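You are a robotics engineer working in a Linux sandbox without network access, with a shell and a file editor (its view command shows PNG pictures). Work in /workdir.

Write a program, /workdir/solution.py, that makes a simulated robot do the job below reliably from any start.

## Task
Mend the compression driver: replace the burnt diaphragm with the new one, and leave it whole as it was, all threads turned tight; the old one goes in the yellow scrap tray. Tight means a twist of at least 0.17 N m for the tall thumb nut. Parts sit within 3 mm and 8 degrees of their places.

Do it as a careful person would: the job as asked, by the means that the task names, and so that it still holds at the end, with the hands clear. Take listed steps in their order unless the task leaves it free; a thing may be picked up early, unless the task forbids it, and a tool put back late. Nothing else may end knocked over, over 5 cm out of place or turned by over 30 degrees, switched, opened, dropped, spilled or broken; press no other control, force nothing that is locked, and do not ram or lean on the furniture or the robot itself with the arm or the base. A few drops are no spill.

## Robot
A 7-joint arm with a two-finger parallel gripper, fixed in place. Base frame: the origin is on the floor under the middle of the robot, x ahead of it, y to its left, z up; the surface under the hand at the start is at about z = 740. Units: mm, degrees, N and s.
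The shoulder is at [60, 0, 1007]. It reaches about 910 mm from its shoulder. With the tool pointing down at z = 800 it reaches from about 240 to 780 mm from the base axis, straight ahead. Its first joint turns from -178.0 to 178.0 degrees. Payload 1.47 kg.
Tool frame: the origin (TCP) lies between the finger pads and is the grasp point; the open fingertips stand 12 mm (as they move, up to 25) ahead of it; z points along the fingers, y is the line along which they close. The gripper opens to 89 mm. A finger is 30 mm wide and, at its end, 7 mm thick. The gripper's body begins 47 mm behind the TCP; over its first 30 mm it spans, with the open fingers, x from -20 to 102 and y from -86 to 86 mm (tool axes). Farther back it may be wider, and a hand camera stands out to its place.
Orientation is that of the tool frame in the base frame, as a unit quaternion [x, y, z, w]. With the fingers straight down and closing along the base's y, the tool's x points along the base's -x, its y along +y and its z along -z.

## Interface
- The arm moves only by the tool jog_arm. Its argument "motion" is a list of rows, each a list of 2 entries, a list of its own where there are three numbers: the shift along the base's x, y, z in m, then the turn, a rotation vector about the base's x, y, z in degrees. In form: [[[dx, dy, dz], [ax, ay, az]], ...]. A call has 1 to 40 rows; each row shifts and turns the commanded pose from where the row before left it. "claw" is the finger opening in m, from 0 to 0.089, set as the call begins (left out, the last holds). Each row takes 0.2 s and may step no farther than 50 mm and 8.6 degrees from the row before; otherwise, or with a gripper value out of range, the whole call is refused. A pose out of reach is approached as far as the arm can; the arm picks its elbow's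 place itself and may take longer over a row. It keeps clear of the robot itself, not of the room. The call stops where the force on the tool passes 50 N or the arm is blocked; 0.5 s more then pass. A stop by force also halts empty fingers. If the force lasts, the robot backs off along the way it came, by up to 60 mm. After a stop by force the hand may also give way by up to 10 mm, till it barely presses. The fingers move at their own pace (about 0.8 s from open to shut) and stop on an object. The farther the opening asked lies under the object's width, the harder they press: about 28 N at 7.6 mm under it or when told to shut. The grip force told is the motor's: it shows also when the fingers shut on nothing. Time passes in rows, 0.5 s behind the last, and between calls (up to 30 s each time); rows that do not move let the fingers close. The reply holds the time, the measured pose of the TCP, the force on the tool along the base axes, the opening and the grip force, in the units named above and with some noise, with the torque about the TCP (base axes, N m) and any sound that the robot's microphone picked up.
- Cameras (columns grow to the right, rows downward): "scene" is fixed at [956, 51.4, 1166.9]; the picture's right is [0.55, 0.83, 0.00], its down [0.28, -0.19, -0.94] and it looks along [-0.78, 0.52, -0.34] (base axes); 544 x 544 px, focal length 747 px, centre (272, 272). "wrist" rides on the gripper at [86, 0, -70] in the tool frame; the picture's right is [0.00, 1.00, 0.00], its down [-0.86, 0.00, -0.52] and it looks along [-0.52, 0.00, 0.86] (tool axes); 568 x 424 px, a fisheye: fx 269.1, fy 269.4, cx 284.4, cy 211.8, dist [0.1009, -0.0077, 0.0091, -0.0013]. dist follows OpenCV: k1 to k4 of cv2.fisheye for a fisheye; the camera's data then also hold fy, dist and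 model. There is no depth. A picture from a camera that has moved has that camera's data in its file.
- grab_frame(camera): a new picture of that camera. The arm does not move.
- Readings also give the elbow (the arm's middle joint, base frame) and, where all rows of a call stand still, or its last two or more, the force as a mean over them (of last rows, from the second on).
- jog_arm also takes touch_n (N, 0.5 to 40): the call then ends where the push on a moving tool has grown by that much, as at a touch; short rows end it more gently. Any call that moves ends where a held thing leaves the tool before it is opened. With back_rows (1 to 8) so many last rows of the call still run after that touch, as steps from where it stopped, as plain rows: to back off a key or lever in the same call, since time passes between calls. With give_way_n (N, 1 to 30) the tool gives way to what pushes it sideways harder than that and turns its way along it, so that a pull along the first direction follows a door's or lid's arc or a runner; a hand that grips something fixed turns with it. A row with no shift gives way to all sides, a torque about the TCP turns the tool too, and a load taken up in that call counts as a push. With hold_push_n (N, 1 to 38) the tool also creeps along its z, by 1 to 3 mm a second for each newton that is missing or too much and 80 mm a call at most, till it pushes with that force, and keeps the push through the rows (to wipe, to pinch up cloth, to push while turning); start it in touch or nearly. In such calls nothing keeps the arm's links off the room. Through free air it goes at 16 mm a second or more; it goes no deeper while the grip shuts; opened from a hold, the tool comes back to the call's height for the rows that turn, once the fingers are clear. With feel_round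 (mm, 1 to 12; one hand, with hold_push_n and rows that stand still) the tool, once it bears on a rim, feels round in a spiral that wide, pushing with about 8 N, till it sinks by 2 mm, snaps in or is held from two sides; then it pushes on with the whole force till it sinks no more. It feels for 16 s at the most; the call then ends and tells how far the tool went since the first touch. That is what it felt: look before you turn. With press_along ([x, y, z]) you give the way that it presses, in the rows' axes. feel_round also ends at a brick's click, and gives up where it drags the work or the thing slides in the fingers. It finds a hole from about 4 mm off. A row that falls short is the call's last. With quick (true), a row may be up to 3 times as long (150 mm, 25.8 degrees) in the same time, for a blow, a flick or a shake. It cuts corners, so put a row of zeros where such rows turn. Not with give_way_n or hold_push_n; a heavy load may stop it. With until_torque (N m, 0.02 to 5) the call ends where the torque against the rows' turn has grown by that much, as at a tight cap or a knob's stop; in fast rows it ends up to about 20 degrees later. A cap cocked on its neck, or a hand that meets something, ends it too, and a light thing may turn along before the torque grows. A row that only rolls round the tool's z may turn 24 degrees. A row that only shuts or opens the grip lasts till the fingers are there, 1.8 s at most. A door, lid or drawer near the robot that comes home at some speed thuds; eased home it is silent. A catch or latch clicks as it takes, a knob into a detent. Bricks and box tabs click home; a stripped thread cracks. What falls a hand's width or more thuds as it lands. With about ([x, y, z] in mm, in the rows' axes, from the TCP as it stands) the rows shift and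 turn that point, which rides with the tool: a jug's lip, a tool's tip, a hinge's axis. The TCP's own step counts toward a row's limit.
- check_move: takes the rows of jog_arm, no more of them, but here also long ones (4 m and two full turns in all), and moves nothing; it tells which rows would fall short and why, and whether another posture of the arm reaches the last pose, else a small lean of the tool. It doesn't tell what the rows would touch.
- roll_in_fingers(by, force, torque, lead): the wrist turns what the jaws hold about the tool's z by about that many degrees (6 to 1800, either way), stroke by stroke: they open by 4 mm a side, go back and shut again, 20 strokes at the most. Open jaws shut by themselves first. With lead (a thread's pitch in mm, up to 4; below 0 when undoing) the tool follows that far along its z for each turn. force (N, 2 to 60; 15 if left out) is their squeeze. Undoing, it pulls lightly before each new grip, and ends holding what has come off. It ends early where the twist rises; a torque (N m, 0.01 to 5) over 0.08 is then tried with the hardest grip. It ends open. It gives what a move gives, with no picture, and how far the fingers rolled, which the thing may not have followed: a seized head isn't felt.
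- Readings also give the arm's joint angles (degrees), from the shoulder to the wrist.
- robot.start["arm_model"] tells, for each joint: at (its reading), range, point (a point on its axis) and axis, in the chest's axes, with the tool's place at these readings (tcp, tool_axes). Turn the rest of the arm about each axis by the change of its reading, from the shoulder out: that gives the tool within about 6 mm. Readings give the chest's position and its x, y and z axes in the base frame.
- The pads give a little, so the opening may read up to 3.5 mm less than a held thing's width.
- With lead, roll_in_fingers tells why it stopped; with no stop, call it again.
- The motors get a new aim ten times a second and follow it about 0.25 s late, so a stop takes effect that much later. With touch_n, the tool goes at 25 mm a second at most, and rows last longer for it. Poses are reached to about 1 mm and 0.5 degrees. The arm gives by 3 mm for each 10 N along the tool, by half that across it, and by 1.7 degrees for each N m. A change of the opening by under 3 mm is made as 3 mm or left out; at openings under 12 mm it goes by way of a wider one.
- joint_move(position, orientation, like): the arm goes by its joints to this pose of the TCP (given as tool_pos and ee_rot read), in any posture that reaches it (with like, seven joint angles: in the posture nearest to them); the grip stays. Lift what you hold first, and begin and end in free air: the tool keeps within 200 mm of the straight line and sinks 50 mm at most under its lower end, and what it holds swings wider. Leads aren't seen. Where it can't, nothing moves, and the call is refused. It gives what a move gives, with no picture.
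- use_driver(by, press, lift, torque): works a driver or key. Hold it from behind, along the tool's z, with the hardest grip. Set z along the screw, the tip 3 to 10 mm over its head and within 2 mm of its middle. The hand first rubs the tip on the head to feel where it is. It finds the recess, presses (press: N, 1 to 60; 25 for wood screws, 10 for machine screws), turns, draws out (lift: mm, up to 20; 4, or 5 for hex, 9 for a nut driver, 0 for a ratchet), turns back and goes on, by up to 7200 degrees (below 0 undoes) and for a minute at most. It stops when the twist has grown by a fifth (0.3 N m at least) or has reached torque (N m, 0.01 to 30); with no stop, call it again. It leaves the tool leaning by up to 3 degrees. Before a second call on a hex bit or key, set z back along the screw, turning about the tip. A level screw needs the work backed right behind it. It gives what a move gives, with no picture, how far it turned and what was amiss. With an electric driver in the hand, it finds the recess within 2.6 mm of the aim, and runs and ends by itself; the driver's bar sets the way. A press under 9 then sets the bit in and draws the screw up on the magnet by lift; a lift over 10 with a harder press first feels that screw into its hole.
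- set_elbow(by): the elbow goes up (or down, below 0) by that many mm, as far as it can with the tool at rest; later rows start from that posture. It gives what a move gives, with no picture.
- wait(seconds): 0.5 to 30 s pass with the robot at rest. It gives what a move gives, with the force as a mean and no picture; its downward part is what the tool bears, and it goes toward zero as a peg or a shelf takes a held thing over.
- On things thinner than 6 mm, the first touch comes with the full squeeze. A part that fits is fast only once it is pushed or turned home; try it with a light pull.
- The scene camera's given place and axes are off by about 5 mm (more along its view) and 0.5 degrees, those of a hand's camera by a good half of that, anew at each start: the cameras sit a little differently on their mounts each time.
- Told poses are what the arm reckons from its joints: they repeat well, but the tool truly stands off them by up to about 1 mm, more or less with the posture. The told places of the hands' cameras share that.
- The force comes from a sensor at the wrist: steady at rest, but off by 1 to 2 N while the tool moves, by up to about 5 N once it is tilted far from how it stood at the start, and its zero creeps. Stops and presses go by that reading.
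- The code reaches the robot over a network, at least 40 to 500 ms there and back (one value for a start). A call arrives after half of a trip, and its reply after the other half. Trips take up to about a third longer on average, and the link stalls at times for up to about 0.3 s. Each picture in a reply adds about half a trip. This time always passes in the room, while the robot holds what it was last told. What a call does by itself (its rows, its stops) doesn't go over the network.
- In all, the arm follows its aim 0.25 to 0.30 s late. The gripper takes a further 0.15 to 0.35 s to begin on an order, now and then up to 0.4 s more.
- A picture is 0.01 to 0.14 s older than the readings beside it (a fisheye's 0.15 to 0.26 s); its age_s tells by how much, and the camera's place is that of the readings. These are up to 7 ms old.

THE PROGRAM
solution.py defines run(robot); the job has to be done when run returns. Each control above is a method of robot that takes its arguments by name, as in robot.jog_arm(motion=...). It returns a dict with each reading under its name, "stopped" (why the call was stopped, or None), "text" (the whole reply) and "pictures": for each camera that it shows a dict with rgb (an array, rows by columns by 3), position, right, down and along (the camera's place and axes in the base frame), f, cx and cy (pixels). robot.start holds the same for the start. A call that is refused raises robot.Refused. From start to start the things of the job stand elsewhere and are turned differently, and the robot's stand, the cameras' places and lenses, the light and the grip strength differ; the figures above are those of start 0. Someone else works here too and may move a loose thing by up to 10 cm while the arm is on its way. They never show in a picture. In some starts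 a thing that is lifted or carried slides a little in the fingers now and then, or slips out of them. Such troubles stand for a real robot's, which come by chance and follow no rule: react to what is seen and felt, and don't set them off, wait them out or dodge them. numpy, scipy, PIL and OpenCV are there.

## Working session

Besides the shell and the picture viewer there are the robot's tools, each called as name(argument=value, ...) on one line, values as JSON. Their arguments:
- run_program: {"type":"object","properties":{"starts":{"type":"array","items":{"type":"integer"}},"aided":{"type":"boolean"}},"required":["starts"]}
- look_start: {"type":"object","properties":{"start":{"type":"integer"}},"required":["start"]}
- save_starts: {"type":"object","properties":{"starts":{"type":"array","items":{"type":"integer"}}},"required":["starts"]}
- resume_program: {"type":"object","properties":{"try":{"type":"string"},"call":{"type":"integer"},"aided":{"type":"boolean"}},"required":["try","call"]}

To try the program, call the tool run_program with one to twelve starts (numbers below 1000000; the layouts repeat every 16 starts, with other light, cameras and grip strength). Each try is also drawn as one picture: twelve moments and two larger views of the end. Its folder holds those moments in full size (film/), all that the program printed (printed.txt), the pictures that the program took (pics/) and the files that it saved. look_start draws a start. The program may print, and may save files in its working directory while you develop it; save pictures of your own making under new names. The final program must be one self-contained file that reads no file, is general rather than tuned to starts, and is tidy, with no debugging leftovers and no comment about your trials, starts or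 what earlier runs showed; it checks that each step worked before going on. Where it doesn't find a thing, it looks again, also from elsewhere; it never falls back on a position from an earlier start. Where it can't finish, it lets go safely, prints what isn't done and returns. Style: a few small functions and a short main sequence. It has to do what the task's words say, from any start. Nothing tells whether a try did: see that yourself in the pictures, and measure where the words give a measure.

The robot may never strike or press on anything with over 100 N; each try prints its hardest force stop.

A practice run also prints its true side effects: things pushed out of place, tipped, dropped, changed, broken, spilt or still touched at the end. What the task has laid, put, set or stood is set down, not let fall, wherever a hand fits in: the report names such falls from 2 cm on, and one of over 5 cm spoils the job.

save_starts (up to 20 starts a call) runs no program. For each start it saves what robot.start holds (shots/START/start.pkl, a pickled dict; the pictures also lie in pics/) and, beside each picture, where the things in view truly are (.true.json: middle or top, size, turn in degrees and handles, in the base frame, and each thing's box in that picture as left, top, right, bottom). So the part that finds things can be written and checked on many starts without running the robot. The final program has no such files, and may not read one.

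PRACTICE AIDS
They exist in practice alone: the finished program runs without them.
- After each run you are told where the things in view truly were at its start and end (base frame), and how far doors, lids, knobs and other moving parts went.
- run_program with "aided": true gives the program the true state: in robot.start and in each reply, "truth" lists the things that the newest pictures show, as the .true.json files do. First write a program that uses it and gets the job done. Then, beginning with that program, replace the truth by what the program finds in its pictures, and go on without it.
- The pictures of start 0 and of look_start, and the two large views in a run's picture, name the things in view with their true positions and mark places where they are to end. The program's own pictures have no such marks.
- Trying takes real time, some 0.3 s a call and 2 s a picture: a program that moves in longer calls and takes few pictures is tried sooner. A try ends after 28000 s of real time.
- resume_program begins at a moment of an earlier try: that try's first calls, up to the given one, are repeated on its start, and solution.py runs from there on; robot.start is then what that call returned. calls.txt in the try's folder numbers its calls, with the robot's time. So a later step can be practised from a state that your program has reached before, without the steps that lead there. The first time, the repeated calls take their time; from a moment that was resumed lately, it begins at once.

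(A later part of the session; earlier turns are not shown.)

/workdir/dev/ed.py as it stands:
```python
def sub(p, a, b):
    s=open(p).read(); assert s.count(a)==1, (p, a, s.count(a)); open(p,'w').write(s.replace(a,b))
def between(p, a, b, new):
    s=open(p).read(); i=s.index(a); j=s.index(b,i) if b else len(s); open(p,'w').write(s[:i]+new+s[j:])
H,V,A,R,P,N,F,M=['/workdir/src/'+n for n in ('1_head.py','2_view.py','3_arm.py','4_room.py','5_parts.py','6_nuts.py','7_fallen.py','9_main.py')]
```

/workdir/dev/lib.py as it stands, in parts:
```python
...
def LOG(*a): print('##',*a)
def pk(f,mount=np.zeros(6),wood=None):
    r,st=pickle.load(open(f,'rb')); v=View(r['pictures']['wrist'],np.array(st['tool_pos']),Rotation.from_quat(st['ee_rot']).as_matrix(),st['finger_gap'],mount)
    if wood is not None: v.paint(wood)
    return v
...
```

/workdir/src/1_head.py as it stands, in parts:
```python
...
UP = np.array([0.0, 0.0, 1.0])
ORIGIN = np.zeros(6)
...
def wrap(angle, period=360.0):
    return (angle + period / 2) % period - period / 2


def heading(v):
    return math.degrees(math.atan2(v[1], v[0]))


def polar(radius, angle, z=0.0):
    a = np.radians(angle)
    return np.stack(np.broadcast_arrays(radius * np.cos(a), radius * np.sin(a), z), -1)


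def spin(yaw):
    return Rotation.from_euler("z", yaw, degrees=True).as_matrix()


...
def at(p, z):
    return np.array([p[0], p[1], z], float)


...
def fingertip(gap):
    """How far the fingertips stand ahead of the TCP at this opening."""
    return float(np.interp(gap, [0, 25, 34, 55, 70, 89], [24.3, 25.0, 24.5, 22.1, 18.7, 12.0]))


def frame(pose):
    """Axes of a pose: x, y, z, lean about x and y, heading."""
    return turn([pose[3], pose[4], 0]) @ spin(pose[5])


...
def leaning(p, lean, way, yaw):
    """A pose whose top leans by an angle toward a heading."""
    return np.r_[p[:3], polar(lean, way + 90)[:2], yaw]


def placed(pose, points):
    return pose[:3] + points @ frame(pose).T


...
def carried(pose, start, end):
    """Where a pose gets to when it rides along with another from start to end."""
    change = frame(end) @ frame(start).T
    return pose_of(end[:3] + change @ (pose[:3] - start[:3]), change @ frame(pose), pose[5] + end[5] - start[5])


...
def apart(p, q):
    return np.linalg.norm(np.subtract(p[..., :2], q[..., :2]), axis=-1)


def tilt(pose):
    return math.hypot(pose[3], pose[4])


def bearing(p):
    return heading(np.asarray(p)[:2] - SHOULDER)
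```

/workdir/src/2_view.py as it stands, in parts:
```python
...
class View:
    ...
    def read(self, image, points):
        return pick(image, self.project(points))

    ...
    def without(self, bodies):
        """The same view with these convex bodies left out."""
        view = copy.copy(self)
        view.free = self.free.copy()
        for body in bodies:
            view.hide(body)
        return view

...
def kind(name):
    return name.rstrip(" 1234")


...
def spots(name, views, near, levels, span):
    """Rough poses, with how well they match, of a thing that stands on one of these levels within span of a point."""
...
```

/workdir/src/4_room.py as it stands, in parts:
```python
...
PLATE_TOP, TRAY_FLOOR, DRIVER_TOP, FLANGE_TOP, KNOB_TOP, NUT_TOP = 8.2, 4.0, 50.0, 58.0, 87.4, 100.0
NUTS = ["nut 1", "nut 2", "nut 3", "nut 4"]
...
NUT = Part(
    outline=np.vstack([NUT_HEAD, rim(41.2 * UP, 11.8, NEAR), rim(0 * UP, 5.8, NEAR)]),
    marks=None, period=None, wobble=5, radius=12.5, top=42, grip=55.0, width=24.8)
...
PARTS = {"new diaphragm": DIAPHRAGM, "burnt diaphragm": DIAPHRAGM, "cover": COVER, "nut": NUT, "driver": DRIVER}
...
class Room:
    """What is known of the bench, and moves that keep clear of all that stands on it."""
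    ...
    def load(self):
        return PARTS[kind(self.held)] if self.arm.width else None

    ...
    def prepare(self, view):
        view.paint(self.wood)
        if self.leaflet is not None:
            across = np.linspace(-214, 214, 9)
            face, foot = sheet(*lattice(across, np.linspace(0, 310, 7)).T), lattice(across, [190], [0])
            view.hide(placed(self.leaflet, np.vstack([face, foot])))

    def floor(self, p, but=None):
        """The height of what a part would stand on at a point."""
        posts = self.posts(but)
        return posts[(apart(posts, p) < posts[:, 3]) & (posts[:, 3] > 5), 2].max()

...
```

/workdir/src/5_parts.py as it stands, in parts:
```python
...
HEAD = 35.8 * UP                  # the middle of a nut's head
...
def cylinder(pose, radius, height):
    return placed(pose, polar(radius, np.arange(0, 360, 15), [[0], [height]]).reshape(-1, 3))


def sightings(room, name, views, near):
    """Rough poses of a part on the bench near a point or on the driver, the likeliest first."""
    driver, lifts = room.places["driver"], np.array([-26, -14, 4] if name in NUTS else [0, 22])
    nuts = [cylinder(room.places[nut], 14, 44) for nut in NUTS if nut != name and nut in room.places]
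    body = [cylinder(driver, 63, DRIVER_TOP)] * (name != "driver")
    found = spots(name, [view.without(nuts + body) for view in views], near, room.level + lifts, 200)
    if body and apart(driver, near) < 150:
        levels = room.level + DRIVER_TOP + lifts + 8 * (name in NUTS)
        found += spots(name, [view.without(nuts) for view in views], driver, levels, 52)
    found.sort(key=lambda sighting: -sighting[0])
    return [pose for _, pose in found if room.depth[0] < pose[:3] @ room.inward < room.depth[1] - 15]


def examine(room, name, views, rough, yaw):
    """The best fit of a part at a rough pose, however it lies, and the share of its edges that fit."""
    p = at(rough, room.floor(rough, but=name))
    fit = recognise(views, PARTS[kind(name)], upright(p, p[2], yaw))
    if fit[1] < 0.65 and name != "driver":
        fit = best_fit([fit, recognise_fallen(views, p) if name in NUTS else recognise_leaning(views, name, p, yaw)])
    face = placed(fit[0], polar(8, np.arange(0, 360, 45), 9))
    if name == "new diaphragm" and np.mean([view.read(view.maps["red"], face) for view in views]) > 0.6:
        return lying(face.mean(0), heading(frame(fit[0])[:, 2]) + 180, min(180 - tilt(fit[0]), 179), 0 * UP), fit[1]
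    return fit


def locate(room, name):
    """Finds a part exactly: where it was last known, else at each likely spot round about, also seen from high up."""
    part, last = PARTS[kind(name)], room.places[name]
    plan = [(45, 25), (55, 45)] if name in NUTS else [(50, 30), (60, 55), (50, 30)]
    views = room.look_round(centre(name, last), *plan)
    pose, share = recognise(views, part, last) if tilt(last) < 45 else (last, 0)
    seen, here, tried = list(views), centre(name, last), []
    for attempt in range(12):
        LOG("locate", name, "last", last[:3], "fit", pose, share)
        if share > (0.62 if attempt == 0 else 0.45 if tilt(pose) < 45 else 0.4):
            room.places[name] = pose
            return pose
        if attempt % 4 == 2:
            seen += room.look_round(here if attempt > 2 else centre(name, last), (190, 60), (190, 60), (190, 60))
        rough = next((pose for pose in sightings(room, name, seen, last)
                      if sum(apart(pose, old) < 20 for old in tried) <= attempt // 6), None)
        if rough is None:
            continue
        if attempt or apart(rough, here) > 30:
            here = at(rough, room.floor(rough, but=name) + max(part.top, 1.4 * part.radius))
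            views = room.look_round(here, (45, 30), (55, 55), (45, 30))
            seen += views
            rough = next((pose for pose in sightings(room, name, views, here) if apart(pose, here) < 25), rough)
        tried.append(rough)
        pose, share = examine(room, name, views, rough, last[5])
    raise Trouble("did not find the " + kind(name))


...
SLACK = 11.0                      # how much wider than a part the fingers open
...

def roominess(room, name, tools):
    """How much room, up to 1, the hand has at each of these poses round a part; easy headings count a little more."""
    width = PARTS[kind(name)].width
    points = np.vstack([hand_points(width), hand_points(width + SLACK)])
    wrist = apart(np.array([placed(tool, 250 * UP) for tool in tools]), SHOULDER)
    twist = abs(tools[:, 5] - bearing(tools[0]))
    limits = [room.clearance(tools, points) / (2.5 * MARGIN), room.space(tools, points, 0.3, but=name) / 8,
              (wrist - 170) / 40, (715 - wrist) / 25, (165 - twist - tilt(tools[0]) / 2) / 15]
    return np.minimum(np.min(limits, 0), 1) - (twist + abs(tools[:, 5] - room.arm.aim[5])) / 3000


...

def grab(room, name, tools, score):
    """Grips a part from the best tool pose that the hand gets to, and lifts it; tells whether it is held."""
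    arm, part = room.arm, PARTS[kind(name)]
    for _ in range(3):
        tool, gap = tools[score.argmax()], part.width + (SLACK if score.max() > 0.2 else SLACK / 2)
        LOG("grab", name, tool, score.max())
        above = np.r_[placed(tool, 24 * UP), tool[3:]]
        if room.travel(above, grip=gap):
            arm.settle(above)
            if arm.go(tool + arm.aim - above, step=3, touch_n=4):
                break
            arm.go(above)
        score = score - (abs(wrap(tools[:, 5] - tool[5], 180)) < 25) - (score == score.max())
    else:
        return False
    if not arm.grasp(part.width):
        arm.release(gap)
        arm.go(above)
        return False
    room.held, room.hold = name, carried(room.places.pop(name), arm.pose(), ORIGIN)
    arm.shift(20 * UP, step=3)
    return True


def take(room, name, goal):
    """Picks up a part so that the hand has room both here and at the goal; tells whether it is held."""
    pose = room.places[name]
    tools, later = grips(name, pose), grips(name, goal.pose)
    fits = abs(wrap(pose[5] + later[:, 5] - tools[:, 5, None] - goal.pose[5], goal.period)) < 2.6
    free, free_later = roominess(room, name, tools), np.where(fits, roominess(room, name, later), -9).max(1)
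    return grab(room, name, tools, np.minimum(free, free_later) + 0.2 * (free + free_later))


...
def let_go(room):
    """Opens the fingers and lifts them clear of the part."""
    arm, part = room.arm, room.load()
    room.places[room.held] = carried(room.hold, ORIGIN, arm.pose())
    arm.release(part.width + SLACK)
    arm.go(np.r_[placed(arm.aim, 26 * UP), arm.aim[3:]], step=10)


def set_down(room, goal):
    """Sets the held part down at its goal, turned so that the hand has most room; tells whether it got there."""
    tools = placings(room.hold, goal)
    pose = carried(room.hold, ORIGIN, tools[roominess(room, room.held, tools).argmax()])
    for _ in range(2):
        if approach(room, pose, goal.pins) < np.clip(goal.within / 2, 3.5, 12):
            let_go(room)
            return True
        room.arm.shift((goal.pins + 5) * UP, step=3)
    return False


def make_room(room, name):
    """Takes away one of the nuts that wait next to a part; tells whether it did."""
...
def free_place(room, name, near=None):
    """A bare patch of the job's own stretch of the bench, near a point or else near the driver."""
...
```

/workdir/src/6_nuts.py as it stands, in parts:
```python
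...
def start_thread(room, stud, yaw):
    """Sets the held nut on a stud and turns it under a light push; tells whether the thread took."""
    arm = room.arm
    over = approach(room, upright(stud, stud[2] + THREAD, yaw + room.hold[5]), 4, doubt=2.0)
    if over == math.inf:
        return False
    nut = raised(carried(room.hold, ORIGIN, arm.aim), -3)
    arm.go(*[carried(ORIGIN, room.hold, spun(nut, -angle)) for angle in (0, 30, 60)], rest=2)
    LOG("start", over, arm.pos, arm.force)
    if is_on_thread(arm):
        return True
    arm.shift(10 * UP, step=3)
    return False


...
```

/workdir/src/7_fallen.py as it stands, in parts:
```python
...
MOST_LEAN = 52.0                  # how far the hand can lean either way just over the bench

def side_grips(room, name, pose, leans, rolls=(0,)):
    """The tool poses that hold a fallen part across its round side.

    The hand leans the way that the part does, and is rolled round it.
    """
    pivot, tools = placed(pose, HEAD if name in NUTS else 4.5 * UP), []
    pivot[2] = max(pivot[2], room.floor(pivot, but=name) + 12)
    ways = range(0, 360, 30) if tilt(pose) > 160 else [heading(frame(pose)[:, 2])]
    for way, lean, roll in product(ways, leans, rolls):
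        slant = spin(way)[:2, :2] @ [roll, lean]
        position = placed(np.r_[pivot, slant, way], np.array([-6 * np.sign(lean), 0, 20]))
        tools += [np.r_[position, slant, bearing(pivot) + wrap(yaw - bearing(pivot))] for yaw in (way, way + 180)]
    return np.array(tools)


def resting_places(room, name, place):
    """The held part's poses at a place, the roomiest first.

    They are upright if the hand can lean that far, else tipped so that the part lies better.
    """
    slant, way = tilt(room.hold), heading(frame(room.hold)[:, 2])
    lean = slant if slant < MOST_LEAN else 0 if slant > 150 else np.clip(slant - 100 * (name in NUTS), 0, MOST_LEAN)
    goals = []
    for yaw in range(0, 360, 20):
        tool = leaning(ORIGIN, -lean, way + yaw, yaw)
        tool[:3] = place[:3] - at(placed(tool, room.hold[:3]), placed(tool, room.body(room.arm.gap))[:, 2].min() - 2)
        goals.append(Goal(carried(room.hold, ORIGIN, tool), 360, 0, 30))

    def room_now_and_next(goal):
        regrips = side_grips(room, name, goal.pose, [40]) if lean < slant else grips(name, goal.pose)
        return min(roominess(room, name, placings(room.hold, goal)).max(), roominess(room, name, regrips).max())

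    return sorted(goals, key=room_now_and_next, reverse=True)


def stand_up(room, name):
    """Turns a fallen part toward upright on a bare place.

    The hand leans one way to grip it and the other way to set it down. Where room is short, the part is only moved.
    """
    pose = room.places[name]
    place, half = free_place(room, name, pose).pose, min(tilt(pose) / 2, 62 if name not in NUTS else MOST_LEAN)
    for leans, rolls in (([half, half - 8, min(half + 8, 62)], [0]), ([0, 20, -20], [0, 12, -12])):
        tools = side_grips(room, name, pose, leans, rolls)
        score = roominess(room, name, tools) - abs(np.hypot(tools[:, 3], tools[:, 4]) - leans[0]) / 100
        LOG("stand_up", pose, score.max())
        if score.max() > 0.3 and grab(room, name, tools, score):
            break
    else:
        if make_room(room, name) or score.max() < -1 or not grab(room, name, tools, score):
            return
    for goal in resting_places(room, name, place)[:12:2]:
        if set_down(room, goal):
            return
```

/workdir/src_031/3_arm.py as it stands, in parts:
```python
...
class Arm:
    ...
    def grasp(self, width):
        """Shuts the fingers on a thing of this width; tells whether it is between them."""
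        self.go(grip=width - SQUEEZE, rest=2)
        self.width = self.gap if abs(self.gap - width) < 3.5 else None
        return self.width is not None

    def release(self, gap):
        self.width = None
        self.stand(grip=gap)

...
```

View /workdir/pics/a.png

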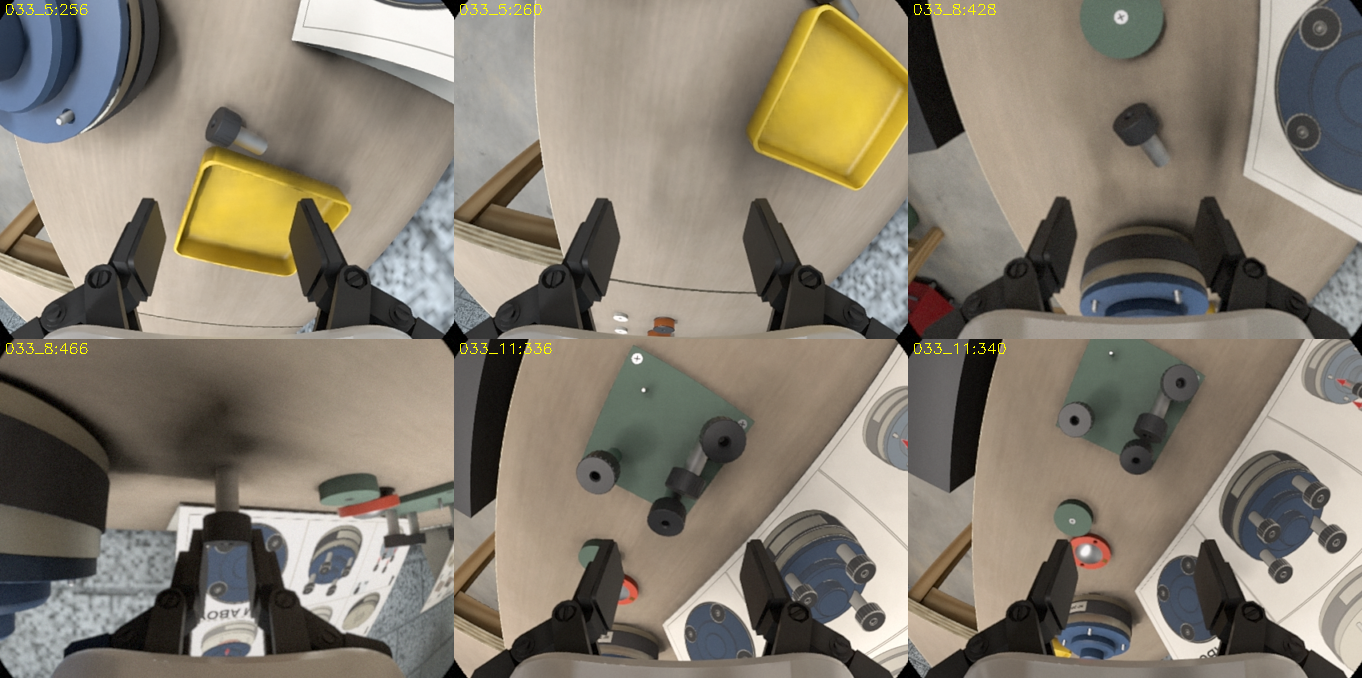

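```bash
cd /workdir && python3 - <<'E'
exec(open('dev/ed.py').read())
# masking of other nuts
between(P,'def sightings(','''    found.sort(key''','''def other_nuts(room, name):
    return [cylinder(room.places[nut], 14, 44) for nut in NUTS if nut != name and nut in room.places]


def sightings(room, name, views, near):
    """Rough poses of a part on the bench near a point or on the driver, the likeliest first."""
    driver, lifts = room.places["driver"], np.array([-26, -14, 4] if name in NUTS else [0, 22])
    nuts, body = other_nuts(room, name), [cylinder(driver, 63, DRIVER_TOP)] * (name != "driver")
    found = spots(name, [view.without(nuts + body) for view in views], near, room.level + lifts, 200)
    if body and apart(driver, near) < 150:
        levels = room.level + DRIVER_TOP + lifts + 8 * (name in NUTS)
        found += spots(name, [view.without(nuts) for view in views], driver, levels, 52)
''')
sub(P,'''    p = at(rough, room.floor(rough, but=name))
    fit = recognise''','''    p, views = at(rough, room.floor(rough, but=name)), [view.without(other_nuts(room, name)) for view in views]
    fit = recognise''')
sub(P,'''        if share > (0.62 if attempt == 0 else 0.45 if tilt(pose) < 45 else 0.4):''','''        if share > (0.62 if attempt == 0 else 0.45 if tilt(pose) < 45 else 0.4) - attempt / 200:''')
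sub(P,'''        if attempt or apart(rough, here) > 30:
''','''        tried.append(rough)
        if attempt or apart(rough, here) > 30:
''')
sub(P,'''        tried.append(rough)
        pose, share = examine''','''        pose, share = examine''')
# widths
sub(P,'''def roominess(room, name, tools):
    """How much room, up to 1, the hand has at each of these poses round a part; easy headings count a little more."""
    width = PARTS[kind(name)].width
''','''def roominess(room, name, tools, width=None):
    """How much room, up to 1, the hand has at each of these poses round a part; easy headings count a little more."""
    width = width or room.arm.width or PARTS[kind(name)].width
''')
sub(P,'''def grab(room, name, tools, score):
    """Grips a part from the best tool pose that the hand gets to, and lifts it; tells whether it is held."""
    arm, part = room.arm, PARTS[kind(name)]
    for _ in range(3):
        tool, gap = tools[score.argmax()], part.width + (SLACK''','''def grab(room, name, tools, width, score):
    """Grips a part from the best tool pose that the hand gets to, and lifts it; tells whether it is held."""
    arm = room.arm
    for _ in range(3):
        tool, gap = tools[score.argmax()], width + (SLACK''')
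sub(P,'if not arm.grasp(part.width):','if not arm.grasp(width):')
sub(P,'''    return grab(room, name, tools, np.minimum(free, free_later) + 0.2 * (free + free_later))''','''    return grab(room, name, tools, PARTS[kind(name)].width, np.minimum(free, free_later) + 0.2 * (free + free_later))''')
sub(P,'''    arm, part = room.arm, room.load()
    room.places[room.held] = carried(room.hold, ORIGIN, arm.pose())
    arm.release(part.width + SLACK)
''','''    arm = room.arm
    room.places[room.held] = carried(room.hold, ORIGIN, arm.pose())
    arm.release(arm.width + SLACK)
''')
sub(P,'np.clip(goal.within / 2, 3.5, 12)','np.clip(0.6 * goal.within, 3.5, 18)')
between(F,'def side_grips','def resting_places','''def side_grips(room, name, pose, leans, rolls=(0,), shift=0):
    """The tool poses that hold a fallen part across its round side.

    The hand leans the way that the part does, is rolled round it and shifted along it.
    """
    pivot, tools = placed(pose, HEAD if name in NUTS else 4.5 * UP), []
    pivot[2] = max(pivot[2], room.floor(pivot, but=name) + 12)
    ways = range(0, 360, 30) if tilt(pose) > 160 else [heading(frame(pose)[:, 2])]
    for way, lean, roll in product(ways, leans, rolls):
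        slant = spin(way)[:2, :2] @ [roll, lean]
        position = placed(np.r_[pivot, slant, way], np.array([shift or -6 * np.sign(lean), 0, 20]))
        tools += [np.r_[position, slant, bearing(pivot) + wrap(yaw - bearing(pivot))] for yaw in (way, way + 180)]
    return np.array(tools)


def end_grips(room, name, pose):
    """The tool poses that hold a lying nut by its two ends, also off its middle and leaning to either side."""
    middle, way = placed(pose, NUT.top / 2 * UP), heading(frame(pose)[:, 2]) + 90
    height, tools = max(pose[2] - 2, room.floor(middle, but=name) + 3) + fingertip(NUT.top), []
    for (shift, lean), yaw in product([(0, 0), (8, 0), (-8, 0), (14, 0), (-14, 0), (18, 10), (-18, -10)], (0, 180)):
        position = at(middle + polar(shift, way), height + abs(lean) / 4)
        tools.append(leaning(position, lean, way, bearing(middle) + wrap(way + yaw - bearing(middle))))
    return np.array(tools)


def fallen_grips(room, name, pose):
    """The ways to hold a fallen part, best first: the tool poses, the width held, and how much room each pose has."""
    half, width = min(tilt(pose) / 2, MOST_LEAN if name in NUTS else 62), PARTS[kind(name)].width
    ways = [(side_grips(room, name, pose, [half, half - 8, min(half + 8, 62)]), width),
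            (side_grips(room, name, pose, [0, 20, -20], [0, 12, -12]), width)]
    if name in NUTS and 60 < tilt(pose) < 120:
        ways += [(side_grips(room, name, pose, [0], [0, 12, -12], -12), width), (end_grips(room, name, pose), NUT.top)]
    return [(tools, width, roominess(room, name, tools, width) - np.linspace(0, 0.15, len(tools)))
            for tools, width in ways]


''')
between(F,'''    place, half = free_place''','''    for goal in resting_places(room, name, place)''','''    place, ways = free_place(room, name, pose).pose, fallen_grips(room, name, pose)
    LOG("stand_up", pose, np.array([way[2].max() for way in ways]))
    if not any(way[2].max() > 0.3 and grab(room, name, *way) for way in ways):
        tools, width, score = max(ways, key=lambda way: way[2].max())
        if make_room(room, name) or score.max() < -1 or not grab(room, name, tools, width, score):
            return
''')
E
cat src/7_fallen.py | sed -n '1,100p' | awk 'length>120'; awk 'length>120 && !/LOG/ {print FILENAME": "FNR}' src/*.py
cat > /tmp/t12.py <<'E'
exec(open('/workdir/dev/lib.py').read())
import types
def mk(d,n):
    r3=pickle.load(open(d+'/room03.pkl','rb')); r=pickle.load(open(d+'/room%02d.pkl'%n,'rb'))
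    room=Room(types.SimpleNamespace(width=None,aim=np.array([0,0,0,0,0,60.]))); vars(room).update(r); return room
room=mk('/workdir/runs/033_start5',12); pose=np.array([271.82,634.04,745.72,71.64,-27.03,0]); room.places['nut 4']=pose
print(room.places['tray'])
for t,w,s in fallen_grips(room,'nut 4',pose): print(w,s.round(2),t[s.argmax()])
d='/workdir/runs/033_start11'; room=mk(d,14)
for ns in [(321,327),(332,336,340)]:
    V=[pk(d+'/v%03d.pkl'%n,room.mount) for n in ns]
    for v in V: room.prepare(v)
    S=sightings(room,'nut 1',V,room.places['nut 1']); print([s[:3] for s in S[:4]])
    p,s=examine(room,'nut 1',V,S[0],0); print(p,s)
room.places['nut 1']=p
for t,w,s in fallen_grips(room,'nut 1',p): print(w,s.round(2),t[s.argmax()])
E
python3 /tmp/t12.py
```

```text
[344.17 654.76 740.     0.     0.    84.  ]
24.8 [  -7.18   -2.3    -7.26   -0.52 -185.     -6.47] [257.8  596.87 774.33  28.34 -10.69  69.33]
24.8 [-0.97 -0.35 -0.99 -0.26 -1.   -0.33 -3.9  -0.38 -5.94 -0.49 -4.85 -0.58 -1.07 -0.6  -1.09 -0.51 -1.11 -0.48] [255.64 602.93 773.6   -4.24 -11.23  69.33]
24.8 [-0.97 -0.52 -1.03 -0.52 -1.09 -0.58] [263.76 612.69 774.04   0.     0.    69.33]
42 [-0.46 -0.48 -0.53 -0.55 -0.23 -0.25 -0.56 -0.57  0.47  0.43 -0.6  -0.61  0.75 -0.14] [247.77 621.28 769.81  -3.53  -9.36 -20.67]
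[array([-24.12, 414.19, 714.1 ]), array([-22.12, 410.19, 726.1 ]), array([-18.12, 406.19, 744.1 ]), array([ 49.88, 276.19, 744.1 ])]
[-58.43 416.11 755.18  10.18  67.62   0.  ] 0.41134751773049644
[array([-22.12, 410.19, 744.1 ]), array([-20.12, 410.19, 726.1 ]), array([-20.12, 410.19, 714.1 ]), array([ 19.88, 408.19, 726.1 ])]
[-47.61 409.3  756.13  -0.5   64.32  -0.  ] 0.46963562753036436
24.8 [-0.02 -0.07 -0.07 -0.12 -0.14 -0.19] [ -9.78 409.6  791.77  -0.25  32.16   0.44]
24.8 [-0.11 -0.13 -0.28 -0.3  -0.38 -0.41 -0.06 -0.08 -0.18 -0.21 -0.29 -0.31 -0.21 -0.23 -0.48 -0.5  -0.59 -0.61] [-14.15 409.56 792.49  -0.16  20.     0.44]
24.8 [ 0.23  0.19  0.03 -0.01 -0.08 -0.12] [-27.35 409.46 791.64   0.     0.     0.44]
42 [-1.52 -1.64 -1.49 -1.62 -1.56 -1.69 -1.54 -1.67 -1.5  -1.63 -1.6  -1.73 -1.56 -1.69] [-28.75 417.45 777.72  -0.    -0.    90.44]
```

```bash
cd /workdir && ls && wc -l src/* && cat dev/build.sh dev/final.sh && cat dev/e18.py
```

```text
__pycache__
dev
pics
runs
shots
solution.py
src
src_019
src_022
src_030
src_031
start0
  118 src/1_head.py
  280 src/2_view.py
  139 src/3_arm.py
  388 src/4_room.py
  333 src/5_parts.py
  163 src/6_nuts.py
   78 src/7_fallen.py
   40 src/9_main.py
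 1539 total
#!/bin/bash
# usage: build.sh main.py  -> dev build
cd /workdir; cat src/[1-8]*.py ${1:-src/9_main.py} dev/wrap.py > solution.py; python3 -m py_compile solution.py && wc -l solution.py
#!/bin/bash
# tidy build: no LOG lines, no wrapper
cd /workdir; cat src/[1-9]*.py | grep -v -E '^\s*LOG\(' > ${1:-solution.py}; python3 -m py_compile ${1:-solution.py} && wc -l ${1:-solution.py}; grep -n -E 'LOG|save\(|traceback' ${1:-solution.py}

def run(robot):
    room=Room(Arm(robot)); arm=room.arm
    survey(room); calibrate(room); find_plate(room); save(room,"room03.pkl")
    rng=np.random.default_rng(int(abs(arm.pos[0]*100))); count=[10]
    def step(name,goal,*a):
        LOG("===== step",count[0],name,goal.__name__,arm.reply["time_s"]); save(room,"room%02d.pkl"%count[0]); count[0]+=1
        move(room,name,goal,*a)
    def drop(name):
        locate(room,name)
        try:
            if not take(room,name,parking_pin(room,name)): return
            p=placed(room.places["plate"],np.r_[rng.uniform(-25,25,2),0]); way=polar(1,rng.uniform(0,360))
            z=room.level+PLATE_TOP+55+NUT.grip
            room.travel(upright(p-25*way,z,arm.aim[5])); w=arm.width; arm.width=None
            LOG("DROP",name,arm.pos)
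            Q=[arm.aim+np.r_[k*12*way,0,0,0] for k in range(5)]
            arm.note(robot.jog_arm(motion=rows(Q),claw=(w+12)/1000)); arm.aim=Q[-1].copy()
        except Slipped: pass
        fallen = carried(room.hold, ORIGIN, arm.pose())
        room.places[name] = upright(fallen, room.floor(fallen) + 12, fallen[5]); arm.shift(40*UP)
    wrong=[]
    def wrong_stud(room,name):
        goal=own_stud(room,name)
        if not wrong:
            wrong.append(1); by=np.r_[polar(7,rng.uniform(0,360)),0,0,0]; room.places["driver"]=room.places["driver"]+0.6*by
            return goal._replace(pose=goal.pose+by)
        return goal
    try:
        for name in ("nut 1","nut 2","nut 4","nut 3"): step(name,parking_pin,unscrew)
        for name in ("nut 1","nut 3","nut 2"):
            drop(name); step(name,parking_pin,unscrew)
            for nut in NUTS:
                if apart(room.places[nut],room.places["plate"])>50: step(nut,parking_pin,unscrew)
        step("nut 3",wrong_stud,unscrew,screw_on); tighten(room,"nut 3"); print("all ok")
    except Trouble as t: print(count[0]-1,t)
```

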